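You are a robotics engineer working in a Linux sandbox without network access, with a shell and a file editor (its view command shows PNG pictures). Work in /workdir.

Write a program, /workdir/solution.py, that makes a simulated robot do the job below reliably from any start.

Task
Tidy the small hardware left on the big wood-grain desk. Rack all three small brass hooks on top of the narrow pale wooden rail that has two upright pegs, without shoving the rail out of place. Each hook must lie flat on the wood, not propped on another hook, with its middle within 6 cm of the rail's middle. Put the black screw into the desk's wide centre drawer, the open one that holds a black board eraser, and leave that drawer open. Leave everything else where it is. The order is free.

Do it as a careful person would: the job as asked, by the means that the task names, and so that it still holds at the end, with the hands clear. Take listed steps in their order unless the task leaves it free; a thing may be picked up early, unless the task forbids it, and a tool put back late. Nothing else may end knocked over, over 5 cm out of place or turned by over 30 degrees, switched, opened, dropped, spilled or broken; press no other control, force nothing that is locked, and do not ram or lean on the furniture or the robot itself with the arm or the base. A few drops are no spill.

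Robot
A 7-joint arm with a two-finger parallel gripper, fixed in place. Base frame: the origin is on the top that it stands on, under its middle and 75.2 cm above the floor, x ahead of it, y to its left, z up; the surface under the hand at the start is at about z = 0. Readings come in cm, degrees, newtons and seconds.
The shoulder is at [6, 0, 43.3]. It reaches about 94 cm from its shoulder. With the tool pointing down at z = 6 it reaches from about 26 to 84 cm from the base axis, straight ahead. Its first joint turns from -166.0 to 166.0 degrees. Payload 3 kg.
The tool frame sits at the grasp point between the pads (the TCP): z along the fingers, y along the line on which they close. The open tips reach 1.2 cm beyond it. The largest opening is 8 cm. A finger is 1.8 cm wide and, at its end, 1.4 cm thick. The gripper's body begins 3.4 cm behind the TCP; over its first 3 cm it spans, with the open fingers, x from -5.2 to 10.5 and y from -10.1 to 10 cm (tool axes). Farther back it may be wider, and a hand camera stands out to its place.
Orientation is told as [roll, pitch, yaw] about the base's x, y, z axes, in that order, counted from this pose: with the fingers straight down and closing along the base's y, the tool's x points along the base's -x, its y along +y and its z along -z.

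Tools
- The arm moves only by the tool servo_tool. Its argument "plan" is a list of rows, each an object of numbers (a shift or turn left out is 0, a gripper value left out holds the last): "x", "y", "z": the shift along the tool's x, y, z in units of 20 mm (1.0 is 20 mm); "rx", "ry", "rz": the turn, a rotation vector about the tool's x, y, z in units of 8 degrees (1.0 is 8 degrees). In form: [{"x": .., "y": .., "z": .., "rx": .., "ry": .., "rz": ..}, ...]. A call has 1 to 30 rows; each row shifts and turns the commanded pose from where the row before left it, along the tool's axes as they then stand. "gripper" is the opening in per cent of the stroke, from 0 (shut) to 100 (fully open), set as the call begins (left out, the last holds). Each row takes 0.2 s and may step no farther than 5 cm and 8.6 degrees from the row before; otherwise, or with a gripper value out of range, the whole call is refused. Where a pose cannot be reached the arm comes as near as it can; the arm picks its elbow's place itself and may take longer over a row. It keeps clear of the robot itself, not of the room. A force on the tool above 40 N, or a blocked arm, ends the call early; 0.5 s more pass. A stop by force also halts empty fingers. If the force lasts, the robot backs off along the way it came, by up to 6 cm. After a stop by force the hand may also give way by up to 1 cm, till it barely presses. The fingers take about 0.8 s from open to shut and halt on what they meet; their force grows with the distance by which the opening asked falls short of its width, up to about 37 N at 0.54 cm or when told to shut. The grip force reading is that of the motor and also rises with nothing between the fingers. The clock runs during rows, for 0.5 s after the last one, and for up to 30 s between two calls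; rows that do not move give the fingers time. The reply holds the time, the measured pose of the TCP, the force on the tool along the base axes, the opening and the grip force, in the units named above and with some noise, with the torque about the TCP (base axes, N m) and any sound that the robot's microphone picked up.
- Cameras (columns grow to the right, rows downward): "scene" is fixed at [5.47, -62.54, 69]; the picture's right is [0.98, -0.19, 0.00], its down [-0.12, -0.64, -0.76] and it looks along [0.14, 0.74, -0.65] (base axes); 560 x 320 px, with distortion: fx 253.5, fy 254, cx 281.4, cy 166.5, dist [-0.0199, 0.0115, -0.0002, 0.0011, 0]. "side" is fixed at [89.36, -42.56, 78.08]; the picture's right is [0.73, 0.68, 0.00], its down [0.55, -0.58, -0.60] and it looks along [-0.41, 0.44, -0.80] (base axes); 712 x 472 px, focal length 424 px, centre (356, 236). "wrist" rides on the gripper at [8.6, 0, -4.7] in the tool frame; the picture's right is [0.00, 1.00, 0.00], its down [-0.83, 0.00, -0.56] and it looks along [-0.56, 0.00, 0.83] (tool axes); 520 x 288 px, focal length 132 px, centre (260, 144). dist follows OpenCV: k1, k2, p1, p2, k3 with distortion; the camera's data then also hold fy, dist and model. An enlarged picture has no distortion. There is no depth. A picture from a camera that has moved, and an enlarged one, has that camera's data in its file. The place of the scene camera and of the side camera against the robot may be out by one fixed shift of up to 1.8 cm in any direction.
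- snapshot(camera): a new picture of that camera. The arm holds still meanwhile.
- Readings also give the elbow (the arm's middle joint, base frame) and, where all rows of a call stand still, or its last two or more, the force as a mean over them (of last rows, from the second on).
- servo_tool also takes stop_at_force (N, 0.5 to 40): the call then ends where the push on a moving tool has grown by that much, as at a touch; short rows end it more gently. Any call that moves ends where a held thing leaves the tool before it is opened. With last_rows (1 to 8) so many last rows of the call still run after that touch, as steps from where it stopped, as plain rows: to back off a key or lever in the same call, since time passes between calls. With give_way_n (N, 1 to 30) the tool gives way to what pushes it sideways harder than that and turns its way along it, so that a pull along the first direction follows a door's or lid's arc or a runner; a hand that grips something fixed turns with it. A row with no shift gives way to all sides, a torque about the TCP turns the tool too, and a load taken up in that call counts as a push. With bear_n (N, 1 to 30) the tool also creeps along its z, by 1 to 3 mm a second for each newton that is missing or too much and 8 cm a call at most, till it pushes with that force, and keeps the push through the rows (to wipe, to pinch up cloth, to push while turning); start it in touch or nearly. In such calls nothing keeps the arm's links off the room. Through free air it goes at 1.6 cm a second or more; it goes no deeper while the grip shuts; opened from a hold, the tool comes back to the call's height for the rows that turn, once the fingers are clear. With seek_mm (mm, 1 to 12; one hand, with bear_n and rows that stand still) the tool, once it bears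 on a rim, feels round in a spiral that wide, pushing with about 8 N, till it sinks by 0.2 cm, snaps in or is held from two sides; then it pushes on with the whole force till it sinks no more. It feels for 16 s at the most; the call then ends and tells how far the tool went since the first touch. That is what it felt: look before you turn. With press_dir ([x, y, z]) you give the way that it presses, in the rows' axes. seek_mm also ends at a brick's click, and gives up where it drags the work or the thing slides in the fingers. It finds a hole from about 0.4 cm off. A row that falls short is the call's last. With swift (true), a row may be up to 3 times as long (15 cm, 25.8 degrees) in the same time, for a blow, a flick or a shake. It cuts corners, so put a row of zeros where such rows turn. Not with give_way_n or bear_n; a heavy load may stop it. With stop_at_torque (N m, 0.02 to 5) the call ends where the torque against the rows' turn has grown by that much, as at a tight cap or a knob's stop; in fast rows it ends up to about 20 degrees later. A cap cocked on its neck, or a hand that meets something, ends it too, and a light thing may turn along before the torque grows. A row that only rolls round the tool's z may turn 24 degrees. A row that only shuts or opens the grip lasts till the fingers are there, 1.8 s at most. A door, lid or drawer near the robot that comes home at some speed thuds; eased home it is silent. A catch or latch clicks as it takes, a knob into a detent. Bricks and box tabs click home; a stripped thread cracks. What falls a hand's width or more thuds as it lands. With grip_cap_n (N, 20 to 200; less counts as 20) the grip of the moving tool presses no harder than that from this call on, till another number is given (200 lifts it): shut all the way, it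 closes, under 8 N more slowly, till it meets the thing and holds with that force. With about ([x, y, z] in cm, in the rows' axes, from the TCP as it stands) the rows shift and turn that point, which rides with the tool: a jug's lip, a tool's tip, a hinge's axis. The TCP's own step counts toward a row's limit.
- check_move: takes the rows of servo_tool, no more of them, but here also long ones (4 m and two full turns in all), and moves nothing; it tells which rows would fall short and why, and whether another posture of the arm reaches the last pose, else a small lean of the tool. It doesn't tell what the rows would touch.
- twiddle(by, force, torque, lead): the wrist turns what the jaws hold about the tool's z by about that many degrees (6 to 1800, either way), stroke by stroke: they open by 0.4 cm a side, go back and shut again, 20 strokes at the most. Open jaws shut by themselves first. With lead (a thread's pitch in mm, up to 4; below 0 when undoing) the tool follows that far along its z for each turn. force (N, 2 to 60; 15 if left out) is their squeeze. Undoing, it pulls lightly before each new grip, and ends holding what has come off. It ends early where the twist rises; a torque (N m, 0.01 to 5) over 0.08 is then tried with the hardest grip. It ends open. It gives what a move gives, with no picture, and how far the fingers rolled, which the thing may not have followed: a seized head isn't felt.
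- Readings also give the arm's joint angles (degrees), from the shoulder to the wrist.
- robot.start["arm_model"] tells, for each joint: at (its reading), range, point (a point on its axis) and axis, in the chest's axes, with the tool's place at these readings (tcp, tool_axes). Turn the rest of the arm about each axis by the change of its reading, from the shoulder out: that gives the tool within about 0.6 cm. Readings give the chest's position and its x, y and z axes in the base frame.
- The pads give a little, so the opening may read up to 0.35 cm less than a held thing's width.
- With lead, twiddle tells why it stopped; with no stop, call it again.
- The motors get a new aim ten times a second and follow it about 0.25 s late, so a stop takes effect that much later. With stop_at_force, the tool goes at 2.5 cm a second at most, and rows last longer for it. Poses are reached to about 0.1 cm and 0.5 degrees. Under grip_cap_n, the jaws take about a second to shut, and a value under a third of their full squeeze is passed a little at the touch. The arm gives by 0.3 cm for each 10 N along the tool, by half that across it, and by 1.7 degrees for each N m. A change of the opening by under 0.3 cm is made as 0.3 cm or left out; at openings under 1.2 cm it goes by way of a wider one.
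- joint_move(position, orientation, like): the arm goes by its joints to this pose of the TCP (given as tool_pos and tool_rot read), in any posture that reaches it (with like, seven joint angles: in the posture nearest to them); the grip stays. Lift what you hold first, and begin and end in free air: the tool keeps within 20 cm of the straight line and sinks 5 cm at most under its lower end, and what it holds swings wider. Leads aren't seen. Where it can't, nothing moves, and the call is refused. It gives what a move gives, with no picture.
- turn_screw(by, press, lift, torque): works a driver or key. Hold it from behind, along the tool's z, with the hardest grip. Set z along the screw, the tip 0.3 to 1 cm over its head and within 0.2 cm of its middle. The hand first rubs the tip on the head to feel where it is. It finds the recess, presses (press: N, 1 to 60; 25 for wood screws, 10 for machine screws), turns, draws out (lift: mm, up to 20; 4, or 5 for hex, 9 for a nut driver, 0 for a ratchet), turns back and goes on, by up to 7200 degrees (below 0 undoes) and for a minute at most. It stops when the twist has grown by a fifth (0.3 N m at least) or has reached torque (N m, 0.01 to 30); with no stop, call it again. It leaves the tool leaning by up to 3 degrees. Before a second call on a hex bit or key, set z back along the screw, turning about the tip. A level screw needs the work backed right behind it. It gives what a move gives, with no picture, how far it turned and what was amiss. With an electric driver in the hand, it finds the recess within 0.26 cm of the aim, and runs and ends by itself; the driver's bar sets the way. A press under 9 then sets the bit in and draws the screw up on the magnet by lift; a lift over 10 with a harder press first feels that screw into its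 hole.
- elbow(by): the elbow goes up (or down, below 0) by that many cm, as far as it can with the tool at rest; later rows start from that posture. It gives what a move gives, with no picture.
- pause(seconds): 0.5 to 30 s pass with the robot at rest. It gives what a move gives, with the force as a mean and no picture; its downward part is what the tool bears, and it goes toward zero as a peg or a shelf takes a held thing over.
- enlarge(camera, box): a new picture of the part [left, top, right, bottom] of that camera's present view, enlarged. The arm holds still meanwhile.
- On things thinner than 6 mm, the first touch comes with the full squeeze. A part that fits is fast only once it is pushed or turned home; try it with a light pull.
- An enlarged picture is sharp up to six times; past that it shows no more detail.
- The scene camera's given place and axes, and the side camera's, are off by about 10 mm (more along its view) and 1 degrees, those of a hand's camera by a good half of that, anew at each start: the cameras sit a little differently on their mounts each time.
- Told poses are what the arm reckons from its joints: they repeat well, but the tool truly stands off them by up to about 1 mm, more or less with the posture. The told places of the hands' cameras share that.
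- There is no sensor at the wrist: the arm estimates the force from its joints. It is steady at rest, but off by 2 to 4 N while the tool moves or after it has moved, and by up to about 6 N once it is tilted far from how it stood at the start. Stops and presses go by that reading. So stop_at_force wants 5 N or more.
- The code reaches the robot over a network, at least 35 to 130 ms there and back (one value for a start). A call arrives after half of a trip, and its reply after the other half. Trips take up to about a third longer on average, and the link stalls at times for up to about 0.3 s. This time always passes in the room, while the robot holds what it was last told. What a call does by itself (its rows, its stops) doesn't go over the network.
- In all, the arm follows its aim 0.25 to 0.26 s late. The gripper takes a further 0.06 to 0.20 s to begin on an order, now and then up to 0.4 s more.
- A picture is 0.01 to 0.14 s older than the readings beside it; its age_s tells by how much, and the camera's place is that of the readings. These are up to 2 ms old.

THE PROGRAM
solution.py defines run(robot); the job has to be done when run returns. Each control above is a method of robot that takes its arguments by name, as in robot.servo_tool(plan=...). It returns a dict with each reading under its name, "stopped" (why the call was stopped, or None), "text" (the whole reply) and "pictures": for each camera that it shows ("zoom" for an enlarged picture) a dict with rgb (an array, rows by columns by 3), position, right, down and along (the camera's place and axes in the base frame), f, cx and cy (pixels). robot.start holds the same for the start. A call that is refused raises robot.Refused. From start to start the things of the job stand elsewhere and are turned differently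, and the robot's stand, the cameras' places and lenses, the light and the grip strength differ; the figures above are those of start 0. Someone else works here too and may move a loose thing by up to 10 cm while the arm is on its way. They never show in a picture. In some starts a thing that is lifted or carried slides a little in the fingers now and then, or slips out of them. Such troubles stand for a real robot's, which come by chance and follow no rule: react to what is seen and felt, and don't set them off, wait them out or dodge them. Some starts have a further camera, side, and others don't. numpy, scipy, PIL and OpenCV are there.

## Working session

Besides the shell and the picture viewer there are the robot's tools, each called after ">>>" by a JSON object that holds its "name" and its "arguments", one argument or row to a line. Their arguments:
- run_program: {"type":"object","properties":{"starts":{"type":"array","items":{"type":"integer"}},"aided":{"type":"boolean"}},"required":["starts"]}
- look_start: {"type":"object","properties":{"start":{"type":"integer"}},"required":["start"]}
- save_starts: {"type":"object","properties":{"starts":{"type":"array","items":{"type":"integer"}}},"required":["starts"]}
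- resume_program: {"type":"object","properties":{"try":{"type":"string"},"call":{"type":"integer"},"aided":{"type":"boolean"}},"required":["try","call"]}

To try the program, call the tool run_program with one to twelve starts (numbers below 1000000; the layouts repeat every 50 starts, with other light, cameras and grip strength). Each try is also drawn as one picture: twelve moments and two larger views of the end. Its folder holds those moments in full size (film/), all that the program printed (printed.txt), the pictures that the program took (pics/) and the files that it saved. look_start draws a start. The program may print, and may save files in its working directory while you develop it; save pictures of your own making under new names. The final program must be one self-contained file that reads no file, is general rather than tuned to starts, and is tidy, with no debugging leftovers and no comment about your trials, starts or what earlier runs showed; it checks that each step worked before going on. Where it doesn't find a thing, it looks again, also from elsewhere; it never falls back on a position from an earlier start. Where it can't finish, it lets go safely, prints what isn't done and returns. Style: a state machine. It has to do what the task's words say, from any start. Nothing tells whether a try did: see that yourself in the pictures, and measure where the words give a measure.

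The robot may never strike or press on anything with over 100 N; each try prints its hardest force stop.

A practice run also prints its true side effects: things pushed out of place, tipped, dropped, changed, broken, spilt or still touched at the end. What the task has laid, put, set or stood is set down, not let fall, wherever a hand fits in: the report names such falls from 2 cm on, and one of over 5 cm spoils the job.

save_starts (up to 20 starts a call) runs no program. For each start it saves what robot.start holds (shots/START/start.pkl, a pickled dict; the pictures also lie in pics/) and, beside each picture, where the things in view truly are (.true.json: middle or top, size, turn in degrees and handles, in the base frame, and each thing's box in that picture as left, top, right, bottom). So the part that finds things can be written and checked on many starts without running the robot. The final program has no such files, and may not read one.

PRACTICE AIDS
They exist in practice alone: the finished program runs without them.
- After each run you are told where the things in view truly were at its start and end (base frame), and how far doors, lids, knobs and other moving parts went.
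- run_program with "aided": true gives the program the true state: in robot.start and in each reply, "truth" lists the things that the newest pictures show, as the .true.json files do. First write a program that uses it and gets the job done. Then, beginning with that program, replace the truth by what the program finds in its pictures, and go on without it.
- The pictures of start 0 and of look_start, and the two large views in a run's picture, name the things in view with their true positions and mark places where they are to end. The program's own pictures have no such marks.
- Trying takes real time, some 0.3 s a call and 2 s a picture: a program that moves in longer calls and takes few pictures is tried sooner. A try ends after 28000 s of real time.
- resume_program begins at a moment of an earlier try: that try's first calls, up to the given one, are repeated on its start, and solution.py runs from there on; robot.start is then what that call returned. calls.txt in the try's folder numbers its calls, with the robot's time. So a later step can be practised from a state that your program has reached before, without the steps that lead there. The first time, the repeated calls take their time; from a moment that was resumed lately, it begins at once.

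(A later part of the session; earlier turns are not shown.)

```bash
cd /workdir && cat dev/d_vis.py dev/d_vis2.py
```

```text
# ---------------------------------------------------------------------------- the small parts

def disc(diameter, cell):
    size = int(diameter / cell) | 1
    return cv2.getStructuringElement(cv2.MORPH_ELLIPSE, (size, size))


def brass_evidence(colour, cell):
    """From 0 to 1: how much each place looks like a thin line yellower than its ground, highlights included."""
    tint = cv2.morphologyEx(yellowness(blur(colour, 0.04 / cell)), cv2.MORPH_CLOSE, disc(0.35, cell))
    return np.clip((cv2.morphologyEx(tint, cv2.MORPH_TOPHAT, disc(1.0, cell)) - 0.03) / 0.17, 0, 1)


def line_evidence(colour, cell):
    """From 0 to 1: how much each place stands out of smooth yellow wood whose grain runs along the rows."""
    ground = cv2.medianBlur(colour.astype(np.uint8), int(1.1 / cell) | 1).astype(np.float32)
    contrast = np.abs(np.log((blur(colour, 0.04 / cell) + 8) / (ground + 8))).max(axis=-1)
    contrast = cv2.morphologyEx(contrast, cv2.MORPH_CLOSE, disc(0.35, cell))
    contrast = cv2.morphologyEx(contrast, cv2.MORPH_TOPHAT, np.ones((int(4.5 / cell) | 1, 1), np.uint8))
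    return np.clip((contrast - 0.1) / 0.18, 0, 1)


def black_evidence(colour, cell):
    """From 0 to 1: how much each place looks like a thin black line."""
    colour = blur(colour, 0.06 / cell)
    ridge = cv2.morphologyEx(brightness(colour), cv2.MORPH_BLACKHAT, disc(1.5, cell))
    return np.clip((ridge - 0.35) / 0.55, 0, 1) * (yellowness(colour) > -0.45)


@dataclass
class Grasp:
    point: tuple    # between the pads, in the part's frame
    closing: float  # the direction in which they close
    width: float
    cost: float
    skew: float = 0.0   # the hand comes down turned by this much, and the closing pads swing the part into line


class Shape:
    """A part that lies flat, as a wire of some thickness along a line in its own frame."""

    def __init__(self, name, line, thickness, evidence, hands, sure, grasps):
        self.name, self.thickness = name, thickness
        self.evidence = evidence    # on the desk's top, and on the paler woods
        self.hands, self.sure, self.grasps = hands, sure, grasps
        line = np.array(line, float)
        run = np.concatenate([[0], np.cumsum(np.linalg.norm(np.diff(line, axis=0), axis=1))])
        steps = np.linspace(0, run[-1], 36)
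        self.wire = np.column_stack([np.interp(steps, run, line[:, k]) for k in (0, 1)])
        around = Grid((0, 0), 3.6, 0.12).places().reshape(-1, 2)
        gap = distances(around, self.wire).min(axis=1) - thickness / 2
        self.flanks = around[(gap > 0.25) & (gap < 0.5)]

    def span(self, grasp):
        """The least opening at which the fingers come down clear of the part."""
        across, along = turned(self.wire - grasp.point, -grasp.closing - grasp.skew).T
        return 2 * np.abs(across[np.abs(along) < PAD_HALF + 0.25]).max() + self.thickness

    def template(self, cell, yaw, hand):
        grid = Grid((0, 0), 3.6, cell)
        weights = np.zeros(grid.shape, np.float32)
        for points, sign in ((self.wire, 1.0), (self.flanks, -1.0)):
            index = np.round(grid.index(turned(points * (1, hand), yaw))).astype(int)
            np.add.at(weights, tuple(index.T), sign / len(points))
        return weights


HOOK = Shape(
    "hook", line=[(-1.95, 0), (0.02, 0), (0.12, 0.46), (0.57, 0.83), (1.2, 0.83), (1.66, 0.49), (1.78, -0.08),
                  (1.56, -0.64), (1.0, -0.88)],
    thickness=0.35, evidence=(brass_evidence, line_evidence), hands=(1, -1), sure=0.7,
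    grasps=[Grasp((-1.3, 0), 90, 0.35, 0.0), Grasp((-1.7, 0), 90, 0.35, 2.0),
            Grasp((0.95, 0), 90, 2.05, 1.5), Grasp((1.35, 0), 90, 1.9, 5.0),
            Grasp((0.9, 0), 75, 2.05, 3.0), Grasp((0.9, 0), 105, 2.05, 2.0), Grasp((0.9, 0), 120, 2.05, 2.5),
            *(Grasp((-0.05, y), turn, 4.0, 5.0 + abs(turn) / 3 + 6 * abs(y))
              for y in (-0.4, 0, 0.4) for turn in (-20, -10, 0, 10, 20)),
            *(Grasp((-1.4, 0), 90, 0.35, 4.0 + abs(skew) / 8, skew) for skew in (-55, -40, -20, 20, 40, 55))])
SCREW = Shape(
    "screw", line=[(-2.3, 0), (2.3, 0)], thickness=0.6, evidence=(black_evidence,) * 2, hands=(1,), sure=0.8,
    grasps=[*(Grasp((x, 0), 90, 0.85, 1.4 * x ** 2 + abs(skew) / 8, skew)
              for x in (-1.6, -1.0, 0, 1.0, 1.6) for skew in (-60, -40, -20, 0, 20, 40, 60)),
            *(Grasp((0, y), turn, 5.05, 4.0 + abs(turn) / 5 + 4 * abs(y))
              for y in (-0.6, 0, 0.6) for turn in (-12, 0, 12))])


@dataclass(eq=False)
class Part:
    shape: Shape
    xy: np.ndarray
    yaw: float
    hand: int       # -1 for a part lying on its other side
    level: float    # the height of what it lies on
    score: float = 1.0

    def place(self, points):
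        return self.xy + turned(np.asarray(points, float) * (1, self.hand), self.yaw)

    @property
    def wire(self):
        return self.place(self.shape.wire)


def find_parts(view, shape, grid, zone, level, least):
    """The parts of this shape within a zone of the grid that score at least so much, best first."""
    colour, seen = view.from_above(grid, level + shape.thickness / 2)
    evidence = (shape.evidence[level != 0](colour, grid.cell) * (seen & zone)).astype(np.float32)
    smooth = blur(evidence, 0.16 / grid.cell)
    trials = list(itertools.product(np.arange(0, 360 if len(shape.hands) > 1 else 180, 7.5), shape.hands))
    best, which = np.full(grid.shape, -1, np.float32), np.zeros(grid.shape, int)
    for k, (yaw, hand) in enumerate(trials):
        score = cv2.filter2D(smooth, -1, shape.template(grid.cell, yaw, hand), borderType=cv2.BORDER_CONSTANT)
        which[score > best] = k
        best = np.maximum(best, score)

    def match(image, xy, yaw, hand):
        wire, flanks = (ndimage.map_coordinates(image, grid.index(xy + turned(points * (1, hand), yaw)).T, order=1)
                        for points in (shape.wire, shape.flanks))
        return wire.mean() - flanks.mean()

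    parts = []
    peaks = np.argwhere((best == ndimage.maximum_filter(best, int(1.5 / grid.cell))) & (best > 0.6 * least))
    for index in sorted(peaks, key=lambda p: -best[tuple(p)])[:12]:
        yaw, hand = trials[which[tuple(index)]]
        start = np.array([*grid.place(index), yaw + grid.angle])
        fit = optimize.minimize(lambda q: -match(smooth, q[:2], q[2], hand), start, method="Nelder-Mead",
                                options=dict(initial_simplex=start + np.vstack([np.zeros(3), np.diag([0.1, 0.1, 3])]),
                                             xatol=0.02, fatol=1e-3))
        part = Part(shape, fit.x[:2], fit.x[2], hand, level, match(evidence, fit.x[:2], fit.x[2], hand))
        if part.score >= least:
            parts.append(part)
    return distinct(parts)


def distinct(parts):
    """The parts, best first, less those that mostly lie on the wire of a better one."""
    kept = []
    for part in sorted(parts, key=lambda p: -p.score):
        if not kept or (distances(part.wire, np.vstack([p.wire for p in kept])).min(axis=1) < 0.4).mean() < 0.35:
            kept.append(part)
    return kept


def find_clutter(view, part, zone_of):
    """Points on the tops of whatever else lies near the part, told from the surface by colour."""
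    grid = Grid(part.xy, 6.0, 0.1)
    colour, seen = view.from_above(grid, part.level + 0.5)
    seen &= zone_of(grid.places())
    if not seen.any():
        return np.zeros((0, 3))
    tint = yellowness(blur(colour, 1.0))
    odd = (seen & (tint < np.median(tint[seen]) - 0.24)).astype(np.uint8)
    points = grid.places()[::3, ::3][cv2.morphologyEx(odd, cv2.MORPH_OPEN, disc(0.5, grid.cell))[::3, ::3] > 0]
    return at_height(points[distances(points, part.wire).min(axis=1) > 0.9], part.level + 1.0)


# ---------------------------------------------------------------------------- the rail, the desk and its drawer

RAIL_HALF = np.array([13.0, 2.5])
RAIL_TOP = 3.0
PEG_SPACING, PEG_RADIUS, PEG_TOP = 8.0, 0.42, 5.3
DESK_DEPTH, DESK_HALF = 75.0, 83.0
DRAWER_HALF, DRAWER_FLOOR, DRAWER_SIDE, DRAWER_FRONT = 29.0, -8.7, -4.8, -3.9
ERASER_TOP = -5.7


@dataclass
class Frame:
    """A place and direction on the plane."""
    xy: np.ndarray
    yaw: float

    def place(self, local):
        return self.xy + turned(local, self.yaw)

    def local(self, points):
        return turned(np.asarray(points)[..., :2] - self.xy, -self.yaw)


@dataclass
class Block:
    """An upright box that the hand must keep off."""
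    frame: Frame
    half: np.ndarray
    top: float
    bottom: float = -99.0

    def distance(self, points):
        side = np.abs(self.frame.local(points)) - self.half
        rise = np.maximum(points[..., 2] - self.top, self.bottom - points[..., 2])
        gaps = np.concatenate([side, rise[..., None]], axis=-1)
        return np.linalg.norm(np.maximum(gaps, 0), axis=-1) + np.minimum(gaps.max(axis=-1), 0)


@dataclass
class Drawer:
    edge: Frame     # the middle of the desk's front edge; x points out along the drawer
    length: float   # from that edge to the drawer's front
    eraser: Block


def on_desk(edge, points, margin=0.0):
    """Which points are over the desk's top, at least a margin behind its front edge."""
    x, y = np.moveaxis(edge.local(points), -1, 0)
    return (x < -margin) & (x > 2.0 - DESK_DEPTH) & (np.abs(y) < DESK_HALF - 2.0)


def mosaic(views, grid, z):
    """The median colour that the views see at each place of the grid, and where any sees it."""
    colours, seen = map(np.array, zip(*(view.from_above(grid, z) for view in views)))
    colours[~seen] = 999.0
    colours.sort(axis=0)
    count = seen.sum(axis=0)[None, ..., None]
    middle = [np.take_along_axis(colours, np.maximum(k, 0), 0)[0] for k in ((count - 1) // 2, count // 2)]
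    return (middle[0] + middle[1]) / 2 * seen.any(axis=0)[..., None], seen.any(axis=0)


def box_weights(cell, yaw, boxes):
    """A filter that sums the means over boxes, each given as (weight, x range, y range) in a turned frame."""
    reach = max(np.hypot(np.abs(xs).max(), np.abs(ys).max()) for _, xs, ys in boxes)
    x, y = np.moveaxis(Grid((0, 0), reach, cell, -yaw).places(), -1, 0)
    insides = [(w, (x >= xs[0]) & (x <= xs[1]) & (y >= ys[0]) & (y <= ys[1])) for w, xs, ys in boxes]
    return sum(w * inside / inside.sum() for w, inside in insides).astype(np.float32)


def box_scores(grid, yaws, layers):
    """The best score over the yaws at each place, and that yaw; layers are (image, boxes)."""
    best, best_yaw = np.full(grid.shape, -9.0), np.zeros(grid.shape)
    for yaw in yaws:
        score = sum(cv2.filter2D(image.astype(np.float32), -1, box_weights(grid.cell, yaw - grid.angle, boxes),
                                 borderType=cv2.BORDER_CONSTANT) for image, boxes in layers)
        best_yaw[score > best] = yaw
        best = np.maximum(best, score)
    return best, best_yaw


def woods(colour, seen):
    """Where the colour is that of the desk's top, and where that of a drawer's inside."""
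    light, yellow, red = (tint(colour) for tint in (brightness, yellowness, redness))
    plain = seen & (yellow > 0.1) & (yellow < 0.55) & (light > 4.6)
    if not plain.any():
        return plain, plain
    light, yellow, red = (tint - np.median(tint[plain]) for tint in (light, yellow, red))
    return (seen & (np.abs(yellow) < 0.2) & (light > -0.5),
            seen & (yellow > 0.3) & (yellow < 0.85) & (red < 0.33) & (light > -0.3))


def rough_edge(views):
    """The place on the desk's edge with a wide patch of drawer wood before it, or None."""
    grid = Grid((25.0, 0.0), (100.0, 110.0), 1.0)
    top, inside = woods(*mosaic(views, grid, 0.0))
    best, yaw = box_scores(grid, np.arange(0, 360, 3.0), [
        (top, [(1.0, (-20, -1), (-45, 45)), (-0.5, (1, 6), (-45, 45))]),
        (inside, [(1.0, (1, 13), (-29, 29)), (-0.3, (2, 14), (31, 38)), (-0.3, (2, 14), (-38, -31))])])
    index = np.unravel_index(best.argmax(), best.shape)
    note('edge score %.2f' % best[index])  # DEV
    return Frame(grid.place(index), yaw[index]) if best[index] > 1.0 else None


def fit_edge(view, rough):
    """The desk's front edge near a rough guess, from the step between the two woods; None if there is none."""
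    grid = Grid(rough.xy, (6.0, 24.0), 0.15, rough.yaw)
    colour, seen = view.from_above(grid, 0.0)
    step = np.gradient(blur(yellowness(colour), 2.0), axis=0) * cv2.erode(seen.astype(np.uint8), disc(1.5, grid.cell))
    columns = np.flatnonzero(step.max(axis=0) > 0.03)
    if len(columns) < 0.3 * grid.shape[1]:
        return None
    x, y = ((np.column_stack([step.argmax(axis=0)[columns], columns]) - grid.middle) * grid.cell).T
    fit = optimize.least_squares(lambda q: q[0] + q[1] * y - x, [np.median(x), 0.0], loss="cauchy", f_scale=0.3)
    return Frame(rough.place([fit.x[0], 0.0]), rough.yaw - np.degrees(np.arctan(fit.x[1])))


def fit_drawer_front(view, edge):
    """How far out, and how far along the desk's edge, the middle of the wide drawer's front stands."""
    grid = Grid(edge.place([18.0, 0.0]), (18.0, 70.0), 0.25, edge.yaw)
    colour, seen = view.from_above(grid, DRAWER_FRONT, slant=68.0)
    grey = np.clip((0.7 - yellowness(colour)) / 0.2, 0, 1) * (brightness(colour) > 4.3) * seen
    half, panel = DRAWER_HALF + 2.0, (0.0, 1.5)
    best, _ = box_scores(grid, [edge.yaw], [
        (grey, [(1.0, panel, (-half, half)), (-0.5, (1.9, 3.5), (-half, half)), (-0.5, (-9, -6), (-half, half)),
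                (-0.1, panel, (half, half + 4)), (-0.1, panel, (-half - 4, -half))])])
    index = np.unravel_index(best.argmax(), best.shape)
    note('front score %.2f' % best[index])  # DEV
    return edge.local(grid.place(index)) if best[index] > 0.35 else None


def find_eraser(view, edge, length):
    grid = Grid(edge.place([length / 2, 0.0]), (length / 2, DRAWER_HALF), 0.2, edge.yaw)
    colour, seen = view.from_above(grid, ERASER_TOP)
    beyond_desk = edge.local(view.on_plane(view.pixels(at_height(grid.places(), ERASER_TOP)), 0.0))[..., 0] > 0.4
    grey = seen & beyond_desk & (yellowness(colour) < 0.38)
    black = grey & (brightness(colour) < np.median(brightness(colour)[seen]) - 0.1)
    black = cv2.morphologyEx(black.astype(np.uint8), cv2.MORPH_CLOSE, disc(2.0, grid.cell))
    black = cv2.morphologyEx(black, cv2.MORPH_OPEN, disc(2.6, grid.cell))
    for outline in cv2.findContours(black, cv2.RETR_EXTERNAL, cv2.CHAIN_APPROX_NONE)[0]:
        middle, size, angle = cv2.minAreaRect(grid.place(outline[:, 0, ::-1]).astype(np.float32))
        if 9 < max(size) < 17 and 3 < min(size) < 9:
            return Block(Frame(np.array(middle), angle), np.array(size) / 2 + 0.4, ERASER_TOP)
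    return None


def find_drawer(view, rough):
    """The drawer with the eraser, measured in a view from above the desk's edge; None if it isn't seen."""
    edge = fit_edge(view, rough)
    front = fit_drawer_front(view, edge) if edge else None
    if front is None:
        return None
    edge = Frame(edge.place([0.0, front[1]]), edge.yaw)
    edge = fit_edge(view, edge) or edge
    eraser = find_eraser(view, edge, front[0])
    return Drawer(edge, front[0], eraser) if eraser else None


def paleness(colour):
    return brightness(colour) + np.minimum(yellowness(colour), 0.6) - 1.5 * redness(colour)


def rough_rail(views, grid, edge):
    """The likeliest place of the rail within the grid, or None."""
    colour, seen = mosaic(views, grid, RAIL_TOP)
    pale = np.where(seen, paleness(blur(colour, 0.3 / grid.cell)), 0.0)
    strip = cv2.morphologyEx(cv2.morphologyEx(pale, cv2.MORPH_CLOSE, disc(2.0, grid.cell)),
                             cv2.MORPH_TOPHAT, disc(9.0, grid.cell))
    length, width = RAIL_HALF
    best, yaw = box_scores(grid, np.arange(0, 180, 3.0), [(np.clip((strip - 0.08) / 0.16, 0, 1), [
        (1.0, (-length, length), (-width, width)),
        (-0.4, (-length, length), (width + 0.5, width + 3)), (-0.4, (-length, length), (-width - 3, -width - 0.5)),
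        (-0.1, (length + 0.5, length + 4), (-width, width)), (-0.1, (-length - 4, -length - 0.5), (-width, width))])])
    best *= on_desk(edge, grid.places())
    index = np.unravel_index(best.argmax(), best.shape)
    note('rail score %.2f' % best[index])  # DEV
    return Frame(grid.place(index), yaw[index]) if best[index] > 0.35 else None


def fit_rail(view, rough):
    """The rail's top, fitted to its edges near a rough guess; None if the edges aren't there."""
    grid = Grid(rough.xy, RAIL_HALF + 4.0, 0.08, rough.yaw)
    colour, seen = view.from_above(grid, RAIL_TOP)
    seen = cv2.erode(seen.astype(np.float32), disc(1.0, grid.cell))
    along, across = np.linspace(-12, 12, 49), np.linspace(-2, 2, 9)
    sides = [(np.column_stack([along, np.full(49, s * RAIL_HALF[1])]), np.array([0, s])) for s in (-1, 1)]
    sides += [(np.column_stack([np.full(9, s * RAIL_HALF[0]), across]), np.array([s, 0])) for s in (-1, 1)]

    def steps(q, image, gap):
        def at(source, local):
            return ndimage.map_coordinates(source, grid.index(Frame(q[:2], q[2]).place(local)).T, order=1)
        return np.array([np.mean(at(seen, line) * np.tanh((at(image, line - gap * out) - at(image, line + gap * out))
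                                                          / 0.4)) for line, out in sides])

    best = np.array([*rough.xy, rough.yaw])
    for gap in (0.8, 0.35, 0.15):
        image = blur(paleness(colour) + 0.5 * brightness(colour), gap / grid.cell)
        best = optimize.minimize(lambda q: -steps(q, image, gap) @ [1, 1, 0.5, 0.5], best, method="Nelder-Mead",
                                 options=dict(initial_simplex=best + np.vstack([np.zeros(3), gap * np.diag([1, 1, 4])]),
                                              xatol=0.01, fatol=1e-4)).x
    found = steps(best, image, 0.3)
    note('steps', found)  # DEV
    return Frame(best[:2], best[2]) if found[:2].min() > 0.35 and found[2:].max() > 0.3 else None
```

```bash
cd /workdir && cat dev/e_plan.py dev/f_arm.py
```

```text
# ---------------------------------------------------------------------------- reach and clearance

UPPER_ARM, FOREARM, ELBOW_OFFSETS = 32.66, 39.28, (14.63, 12.12)
WRIST_OFFSET, WRIST_TO_TOOL = 8.8, 20.7
STAND = Block(Frame(np.array([-2.75, 4.0]), 0.0), np.array([17.5, 17.8]), 10.3)
CARRY_HEIGHT = PEG_TOP + TIP + 1.5
SLOT_LIMIT, RACKED_LIMIT = 5.3, 5.65    # from the rail's middle: where a hook is laid, and where it may stay


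def wrist_of(pose):
    """Where the wrist stands against the shoulder."""
    fingers = axes_of(pose)[..., 2]
    back = pose[..., :3] - WRIST_TO_TOOL * fingers - SHOULDER
    aside = back - (back * fingers).sum(axis=-1, keepdims=True) * fingers
    return back - WRIST_OFFSET * aside / np.linalg.norm(aside, axis=-1, keepdims=True)


def stretch(pose):
    return np.linalg.norm(wrist_of(pose), axis=-1)


def strain(pose):
    """A cost for nearing the arm's limits; infinite beyond them."""
    length, spin = stretch(pose), spin_of(pose)
    cost = (1.2 * np.maximum(length - 69.0, 0) + 3.0 * np.maximum(length - 71.2, 0)
            + 0.5 * np.maximum(26.0 - length, 0) + 3.0 * np.maximum(23.8 - length, 0)
            + 0.002 * np.abs(spin - 45) + 0.03 * np.maximum(np.abs(spin - 45) - 135, 0))
    return np.where((length > 22.7) & (length < UPPER_ARM + FOREARM) & (np.abs(spin - 45) < 160), cost, np.inf)


def elbow_up_posture(pose):
    """Joint angles that about reach the pose with the arm in an upright plane."""
    wrist = wrist_of(pose)
    length = np.clip(np.linalg.norm(wrist), 22.0, 71.5)
    at_shoulder, at_elbow = np.degrees(np.arccos([
        (UPPER_ARM ** 2 + length ** 2 - FOREARM ** 2) / (2 * UPPER_ARM * length),
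        (UPPER_ARM ** 2 + FOREARM ** 2 - length ** 2) / (2 * UPPER_ARM * FOREARM)]))
    shoulder = np.degrees(np.arctan2(np.hypot(*wrist[:2]), wrist[2])) - at_shoulder - ELBOW_OFFSETS[0]
    elbow = 180 - at_elbow + sum(ELBOW_OFFSETS)
    lean = pose[4:] @ unit(azimuth(pose))
    return [float(a) for a in (azimuth(pose), shoulder, 0, elbow, 0, 180 - shoulder - elbow - lean, -spin_of(pose))]


def into_reach(pose, z, shortest=27.0, longest=70.0):
    """The pose at height z, moved toward or away from the base as little as the arm's stretch needs."""
    shifts = np.array(sorted(np.arange(-200, 151) * 0.2, key=abs))
    poses = np.tile(pose, (len(shifts), 1))
    poses[:, :2] += shifts[:, None] * unit(azimuth(pose))
    poses[:, 2] = z
    length = stretch(poses)
    return poses[np.argmax((length >= shortest) & (length <= longest) & (radius(pose) + shifts > 17))]


def above(pose, rise):
    """A pose over this one that is no harder to reach."""
    length = stretch(pose)
    return into_reach(pose, pose[2] + rise, min(length - 0.1, 23.5 + 0.4 * rise), max(length + 0.01, 71.0))


def tip_depth(pitch):
    """How far the fingertips' lowest edge lies under the tool's point."""
    return unit(abs(pitch)) @ (TIP, PAD_HALF)


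def skin(boxes, spacing):
    """Points all over the faces of boxes."""
    points = []
    for low, high in boxes:
        axes = [np.linspace(a, b, int(np.ceil((b - a) / spacing)) + 1) for a, b in zip(low, high)]
        box = np.stack(np.meshgrid(*axes), axis=-1).reshape(-1, 3)
        points.append(box[(np.isclose(box, low) | np.isclose(box, high)).any(axis=1)])
    return np.vstack(points)


HAND_SKIN = skin(HAND_BOXES, 0.9)


@functools.cache
def finger_skin(opening):
    return skin(finger_boxes(opening), 0.45)


@dataclass
class Obstacles:
    """What the hand must keep off when it works on one level: blocks, and points on small things."""
    blocks: list
    points: np.ndarray
    level: float

    def crowding(self, pose, opening):
        """A cost for the hand's nearness to things; infinite where it would touch."""
        axes = axes_of(pose)
        body, fingers = pose[:3] + HAND_SKIN @ axes.T, pose[:3] + finger_skin(opening) @ axes.T
        body = body[body[:, 2] < STAND.top + 2.0]
        body_gap = min(block.distance(body).min(initial=9.0) for block in self.blocks)
        finger_gap = min(block.distance(fingers).min() for block in self.blocks if block.top > self.level + 0.2)
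        if body_gap < 0.25 or finger_gap < 0.1:
            return np.inf
        local, small_gap = (self.points - pose[:3]) @ axes, 9.0
        for low, high in finger_boxes(opening) + HAND_BOXES:
            outside = np.maximum(np.maximum(low - local, local - high), 0)
            small_gap = np.linalg.norm(outside, axis=1).min(initial=small_gap)
        return (3.0 * max(1.6 - body_gap, 0) + 20.0 * max(0.5 - body_gap, 0) + 30.0 * max(0.55 - small_gap, 0) ** 2
                + 4.0 * max(0.8 - finger_gap, 0) + 30.0 * max(0.3 - finger_gap, 0))

    def approach_crowding(self, pose, opening):
        """The crowding at the pose and on the last of the way down to it."""
        cost = self.crowding(pose, opening)
        if np.isfinite(cost) and stretch(pose) < 32.0:
            cost = max(cost, *(self.crowding(above(pose, rise), opening) for rise in (1.5, 3.0, 6.0)))
        return cost


def ranked(costs, *further_costs):
    """Indices in the order of their summed costs; the further ones are worked out only where needed."""
    queue = [(cost, 0, k) for k, cost in enumerate(costs) if np.isfinite(cost)]
    heapq.heapify(queue)
    while queue:
        cost, stage, k = heapq.heappop(queue)
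        if stage == len(further_costs):
            note('ranked cost %.1f = %.1f + %.1f' % (cost, costs[k], cost - costs[k]))  # DEV
            yield k
        elif np.isfinite(cost := cost + further_costs[stage](k)):
            heapq.heappush(queue, (cost, stage + 1, k))


# ---------------------------------------------------------------------------- picking up and setting down

@dataclass
class Hold:
    """The hand on a part that lies flat, with the fingertips on the surface."""
    part: Part
    grasp: Grasp
    flip: float     # which way round the hand stands, 0 or 180
    pitch: float
    opening: float  # of the fingers before they close or after they let go

    @property
    def pose(self):
        yaw = self.part.yaw + self.part.hand * (self.grasp.closing + self.grasp.skew) - 90 + self.flip
        return make_pose(self.part.place(self.grasp.point), self.part.level + tip_depth(self.pitch), yaw, self.pitch)

    def closed(self):
        """The hold once the pads have shut."""
        part, point = self.part, self.part.place(self.grasp.point)
        swing = part.hand * self.grasp.skew
        return replace(self, part=replace(part, xy=point + turned(part.xy - point, swing), yaw=part.yaw + swing),
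                       grasp=replace(self.grasp, skew=0.0))

    def overhang(self, pitch):
        """How far the part reaches under the fingertips once the hand has changed to this pitch."""
        pose = self.pose
        inside = (at_height(self.part.wire, self.part.level) - pose[:3]) @ axes_of(pose)
        lowest = (inside @ axes_of(make_pose((0, 0), 0, 0, pitch)).T)[:, 2].min()
        return max(-lowest - tip_depth(pitch), 0.0)

    def moved(self, frame, level, pitch):
        """The same hold where the part is let go."""
        return replace(self, part=replace(self.part, xy=frame.xy, yaw=frame.yaw, level=level), pitch=pitch,
                       opening=max(self.grasp.width + 0.9, 1.3))


def best_holds(holds, costs, obstacles, further_cost=lambda hold: 0.0):
    poses = np.array([hold.pose for hold in holds])
    order = ranked(np.array(costs) + strain(poses), lambda k: further_cost(holds[k]),
                   lambda k: obstacles.approach_crowding(poses[k], holds[k].opening))
    return (holds[k] for k in order)


def ways_to_pick(part, obstacles):
    holds, costs = [], []
    for grasp, flip, pitch, (play, play_cost) in itertools.product(
            part.shape.grasps, (0, 180), range(-40, 21, 5), ((1.8, 0.0), (1.0, 1.0))):
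        holds.append(Hold(part, grasp, flip, pitch, part.shape.span(grasp) + play))
        costs.append(grasp.cost + play_cost + abs(pitch) / 10 * (1 + abs(grasp.skew) / 20))
    return best_holds(holds, costs, obstacles)


def pitches_for(hold):
    """The pitches at which a held part may be let go, each with a cost for the tilt it then has."""
    tilts = hold.part.shape is HOOK or hold.grasp.closing == 90
    return [(pitch, abs(pitch - hold.pitch) / 8 * tilts + abs(pitch) / 40)
            for pitch in sorted({hold.pitch, *range(-40, 21, 10)})]


def squeeze(gap):
    """A cost for the gap between two hooks on the rail."""
    return np.where(gap < 0.3, np.inf, 6.0 * np.maximum(1.3 - gap, 0) ** 2)


def slot_costs(slots, rail, obstacles):
    """What it would cost to lay a hook, held in the usual way, across the rail at each slot."""
    costs = []
    for s in slots:
        holds = [Hold(Part(HOOK, rail.place([s, 0]), rail.yaw + yaw, 1, RAIL_TOP), HOOK.grasps[0], flip, pitch, 1.3)
                 for yaw, flip, pitch in itertools.product((90, 270), (0, 180), (-15, 0, 15))]
        ease = [abs(hold.pitch) / 8 + strain(hold.pose) for hold in holds]
        costs.append(min(0.04 * s ** 2 + min(ease[k] + obstacles.crowding(holds[k].pose, 1.3)
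                                             for k in np.argsort(ease)[:3]), 15.0))
    return np.array(costs)


def ways_to_rack(hold, rail, neighbours, obstacles):
    """Hooks go side by side across the rail if they can, leaving room for those still to come."""
    slots = np.linspace(-SLOT_LIMIT, SLOT_LIMIT, 37)
    holds, costs = [], []
    for s, (yaw, t, lie_cost), (pitch, pitch_cost) in itertools.product(
            slots, [(90, 0, 0), (270, 0, 0), *((yaw, t, 3 + 2 * abs(t)) for yaw in (0, 180) for t in (-1.2, 0, 1.2))],
            pitches_for(hold)):
        if np.hypot(s, t) <= SLOT_LIMIT + 0.01:
            holds.append(hold.moved(Frame(rail.place([s, t]), rail.yaw + yaw), RAIL_TOP, pitch))
            unlike = sum(abs(wrap(rail.yaw + yaw - hook.yaw)) > 45 for hook in neighbours)
            costs.append(0.04 * s ** 2 + lie_cost + pitch_cost + 0.5 * unlike)
    later = slot_costs(slots, rail, replace(obstacles, points=np.zeros((0, 3))))
    to_come = 2 - len(neighbours)

    def room_cost(hold):
        cost = sum(squeeze(distances(hold.part.wire, hook.wire).min() - HOOK.thickness) for hook in neighbours)
        free = later.copy()
        for hook in neighbours + [hold.part]:
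            free += squeeze(np.abs(slots[:, None] - rail.local(hook.wire)[:, 0]).min(axis=1) - 1.25)
        if to_come == 2:
            free = free[:, None] + free + squeeze(np.abs(slots[:, None] - slots) - 2.1)
        return cost + min(free.min(), 40.0) * (to_come > 0)

    return best_holds(holds, costs, obstacles, room_cost)


def ways_to_stow(hold, drawer, obstacles):
    """The screw goes on the drawer's floor, near the middle and clear of the eraser."""
    holds, costs = [], []
    hand_yaw = hold.pose[3] - hold.part.yaw
    for x, y, yaw, (pitch, pitch_cost) in itertools.product(
            np.arange(5.0, drawer.length - 3.0, 1.5), np.arange(-21.0, 22.0, 3.0),
            (-40, -20, 0, 20, 40, 140, 160, 180, 200, 220), pitches_for(hold)):
        frame = Frame(drawer.edge.place([x, y]), drawer.edge.yaw + yaw - hand_yaw)
        holds.append(hold.moved(frame, DRAWER_FLOOR, pitch))
        costs.append(0.05 * abs(y) + 0.1 * abs(x - drawer.length / 2) + 0.5 * pitch_cost)

    def nearness(hold):
        gap = drawer.eraser.distance(at_height(hold.part.wire, DRAWER_FLOOR)).min()
        return np.inf if gap < 1.0 else 0.5 * max(4.0 - gap, 0)

    return best_holds(holds, costs, obstacles, nearness)


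# ---------------------------------------------------------------------------- the robot

class Slipped(Exception):
    """The held part has left the fingers."""


class Hindered(Exception):
    """The arm didn't get where it was sent."""


def leg(start, end, step):
    """Poses from start to end in steps that a row allows, swerving round the robot's base."""
    spins, length = spin_of(np.array([start, end])), np.linalg.norm(end[:2] - start[:2])
    count = int(max(np.linalg.norm(end[:3] - start[:3]) / step, abs(spins[1] - spins[0]) / 8)) + 1
    while True:
        t = np.linspace(0, 1, count + 1)
        poses = start + (end - start) * t[:, None]
        inner = np.minimum(np.minimum(radius(start) + t * length, radius(end) + (1 - t) * length), 33.0)
        poses[:, :2] = SHOULDER[:2] + unit(azimuth(poses)) * np.maximum(radius(poses), inner * (length > 8))[:, None]
        poses[:, 3] = azimuth(poses) + spins[0] + (spins[1] - spins[0]) * t
        turns = Rotation.from_matrix(axes_of(poses))
        if (np.linalg.norm(np.diff(poses[:, :3], axis=0), axis=1).max() <= step
                and np.degrees((turns[:-1].inv() * turns[1:]).magnitude()).max() <= 8.3):
            return poses[1:]
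        count += 1 + count // 20


def rows_between(poses):
    poses = np.array(poses)
    axes = axes_of(poses)
    shifts = np.einsum("nji,nj->ni", axes[:-1], np.diff(poses[:, :3], axis=0)) / 2
    turns = Rotation.from_matrix(axes[:-1].transpose(0, 2, 1) @ axes[1:]).as_rotvec(degrees=True) / 8
    return [dict(zip(("x", "y", "z", "rx", "ry", "rz"), map(float, row))) for row in np.hstack([shifts, turns])]


class Arm:
    def __init__(self, robot):
        self.robot, self.reading = robot, robot.start
        self.held_width = None

    @property
    def pose(self):
        axes = Rotation.from_euler("xyz", self.reading["tool_rot"], degrees=True).as_matrix()
        return pose_from(self.reading["tool_pos"], axes @ TOOL_DOWN)

    @property
    def holding(self):
        return self.held_width is not None

    def path(self, stops, step=4.8):
        poses = [self.pose]
        for stop in stops:
            poses.extend(leg(poses[-1], stop, step))
        return poses

    def can_reach(self, *stops):
        poses = self.path(stops)
        picks = np.unique(np.linspace(0, len(poses) - 1, min(len(poses), 31)).round().astype(int))
        text = self.robot.check_move(plan=rows_between([poses[k] for k in picks]))["text"]
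        note('check', stops[-1], 'd %.1f spin %.0f' % (stretch(stops[-1]), spin_of(stops[-1])), text[:300])  # DEV
        return "fall short" not in text

    def servo(self, rows, **options):
        """Run rows; tells whether they were stopped early."""
        for first in range(0, len(rows), 30):
            self.reading = self.robot.servo_tool(plan=rows[first:first + 30], **options)
            note_reading(self, options)  # DEV
            if self.holding and self.reading["grip_width"] < min(0.5 * self.held_width, self.held_width - 0.1):
                self.held_width = None
                raise Slipped
            if self.reading["stopped"]:
                return True
        return False

    def go(self, *stops, opening=None):
        options = {} if opening is None else dict(gripper=100 * opening / FULL_OPENING)
        note('go', stops[-1])  # DEV
        stopped = self.servo(rows_between(self.path(stops)) + [{}], **options)
        if stopped and self.holding:
            self.servo([{}] * 4)
        if stopped or np.linalg.norm(self.pose[:3] - stops[-1][:3]) > 3.0:
            raise Hindered

    def travel(self, pose, lowest=CARRY_HEIGHT):
        """Go up, across and down to a pose; far trips with an empty hand go by the joints."""
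        here = self.pose
        far = np.linalg.norm(pose[:2] - here[:2]) > 25 or abs(spin_of(pose) - spin_of(here)) > 100
        if far and not self.holding:
            if here[2] < 17.5:
                self.go(*self.climb(here, 18.0))
            over = pose if pose[2] >= 18.0 else into_reach(pose, 18.0)
            orientation = Rotation.from_matrix(axes_of(over) @ TOOL_DOWN).as_euler("xyz", degrees=True)
            try:
                self.reading = self.robot.joint_move(position=over[:3].tolist(), orientation=orientation.tolist(),
                                                     like=elbow_up_posture(over))
                note_reading(self, dict(joint_move=np.round(elbow_up_posture(over))))  # DEV
                if self.reading["stopped"]:
                    raise Hindered
            except self.robot.Refused as refusal:  # DEV
                note('refused', refusal)  # DEV
                self.go(over)  # DEV
            except self.robot.Refused:
                self.go(over)
            here = self.pose
        self.go(*self.climb(here, lowest), *self.climb(pose, lowest)[::-1], pose)

    @staticmethod
    def climb(pose, z):
        """Stops that lead from the pose up to at least height z."""
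        rises = [rise for rise in (1.5, 3.0, 6.0) if pose[2] + rise < min(z, CARRY_HEIGHT)]
        return [above(pose, rise) for rise in rises + [z - pose[2]] if rise > 0.2]

    def set_opening(self, opening):
        self.held_width = None
        self.servo([{}], gripper=100 * opening / FULL_OPENING)

    def close_on(self, width):
        """Shut the fingers; tells whether they hold something about this wide."""
        for _ in range(3):
            if not self.servo([dict(z=-0.015), {}], gripper=0):
                break
        self.servo([{}] * 3)
        felt = self.reading["grip_width"]
        self.held_width = felt if max(0.13, width - 0.45) < felt < width + 0.45 else None
        return self.holding

    def feel_along(self, stops, step, force):
        """Move in small steps till the push on the tool grows by this force; tells whether it did."""
        return self.servo(rows_between(self.path(stops, step)), stop_at_force=force)

    def touch_down(self, pose, early=0.0):
        """Lower the hand till it feels something; returns how far over the pose that was, or None."""
        near = early + 0.6
        stops = [above(pose, rise) for rise in (6.0, 3.0, 1.5) if near + 0.3 < rise < self.pose[2] - pose[2] - 0.3]
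        touched = self.feel_along(stops + [above(pose, near)], step=1.0, force=10)
        for _ in range(2):
            if not touched and self.pose[2] < pose[2] + near + 0.4:
                self.go(above(pose, near))
            end = np.array([*(self.pose[:2] if touched else pose[:2]), 0.0, *pose[3:]])
            end[2] = max(pose[2] - 0.7, self.pose[2] - 3.5)
            level = [] if touched else [pose + (0, 0, 0.25, 0, 0, 0)]
            touched = self.feel_along(level + [end], step=0.06, force=5)
            if not touched or self.pose[2] < pose[2] + early + 0.25:
                break
        note('touch', touched, self.pose[:3] - pose[:3], 'early %.2f' % early)  # DEV
        return self.pose[2] - pose[2] if touched else None


class Camera:
    """The camera on the hand."""

    def __init__(self, arm, scene):
        self.arm, self.scene, self.mount = arm, scene, Mount()
        self.lens = {key: arm.robot.start["pictures"]["wrist"][key] for key in ("rgb", "f", "cx", "cy")}
        self.size = np.array(self.lens["rgb"].shape[1::-1])

    def pixels(self, pose, points):
        """Where points would be in a picture taken at this pose."""
        axes = axes_of(pose)
        right, down, along = (axes @ LENS_AXES).T
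        told = dict(position=pose[:3] + axes @ LENS, right=right, down=down, along=along)
        return View({**self.lens, **told}, self.mount).pixels(points)

    def look(self, points=None):
        """A whole picture, or an enlarged one of these points."""
        picture = None
        if points is not None:
            pixels = self.pixels(self.arm.pose, points)
            low, high = np.clip(pixels.min(axis=0) - 3, 0, self.size), np.clip(pixels.max(axis=0) + 3, 0, self.size)
            if (high - low).min() > 10 and ((high - low) / self.size).max() < 0.9:
                picture = self.arm.robot.enlarge(camera="wrist", box=[*low.tolist(), *high.tolist()])["pictures"]["zoom"]
        if picture is None:
            picture = self.arm.robot.snapshot(camera="wrist")["pictures"]["wrist"]
        note_picture()  # DEV
        return View(picture, self.mount, self.arm.reading["grip_width"], self.arm.holding)

    def vantage(self, points, z, spins=range(-90, 181, 10)):
        """The pose at height z from which the points are seen best, clear of the fingers."""
        centre, now = (points.max(axis=0) + points.min(axis=0)) / 2, spin_of(self.arm.pose)
        window = np.array([(8, 5), (self.size[0] - 8, 145 if self.arm.holding else 175)])
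        stand = Obstacles([STAND], np.zeros((0, 3)), 0.0)
        poses, costs = [], []
        for spin, pitch in itertools.product(spins, (0, -15)):
            pose = make_pose(centre, z, azimuth(centre) + spin, pitch)
            lens = axes_of(pose) @ LENS
            pose[:2] -= lens[:2] + unit(pose[3]) * (z + lens[2] - centre[2]) * np.tan(np.radians(15 + pitch))
            pose = into_reach(pose, z)
            pixels = self.pixels(pose, points)
            outside = np.maximum(np.maximum(window[0] - pixels, pixels - window[1]), 0).sum(axis=1).mean()
            aside = np.linalg.norm((pose[:3] + lens - centre)[:2]) / (z + lens[2] - centre[2])
            held_past_edge = self.arm.holding and not on_desk(self.scene.drawer.edge, pose, 3.0)
            poses.append(pose)
            costs.append(0.3 * outside + 3 * aside + 3 * (np.ptp(pixels, axis=0) / self.size).max()
                         + 0.003 * abs(spin - now) + 2.0 * held_past_edge + strain(pose))
        best = next(ranked(costs, lambda k: stand.crowding(poses[k], FULL_OPENING)), None)
        if best is None:
            raise Hindered
        return poses[best]

    def inspect(self, points, z, lowest=CARRY_HEIGHT):
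        """Go where the points are seen best, and take an enlarged picture of them."""
        self.arm.travel(self.vantage(points, z), lowest)
        return self.look(points)
```

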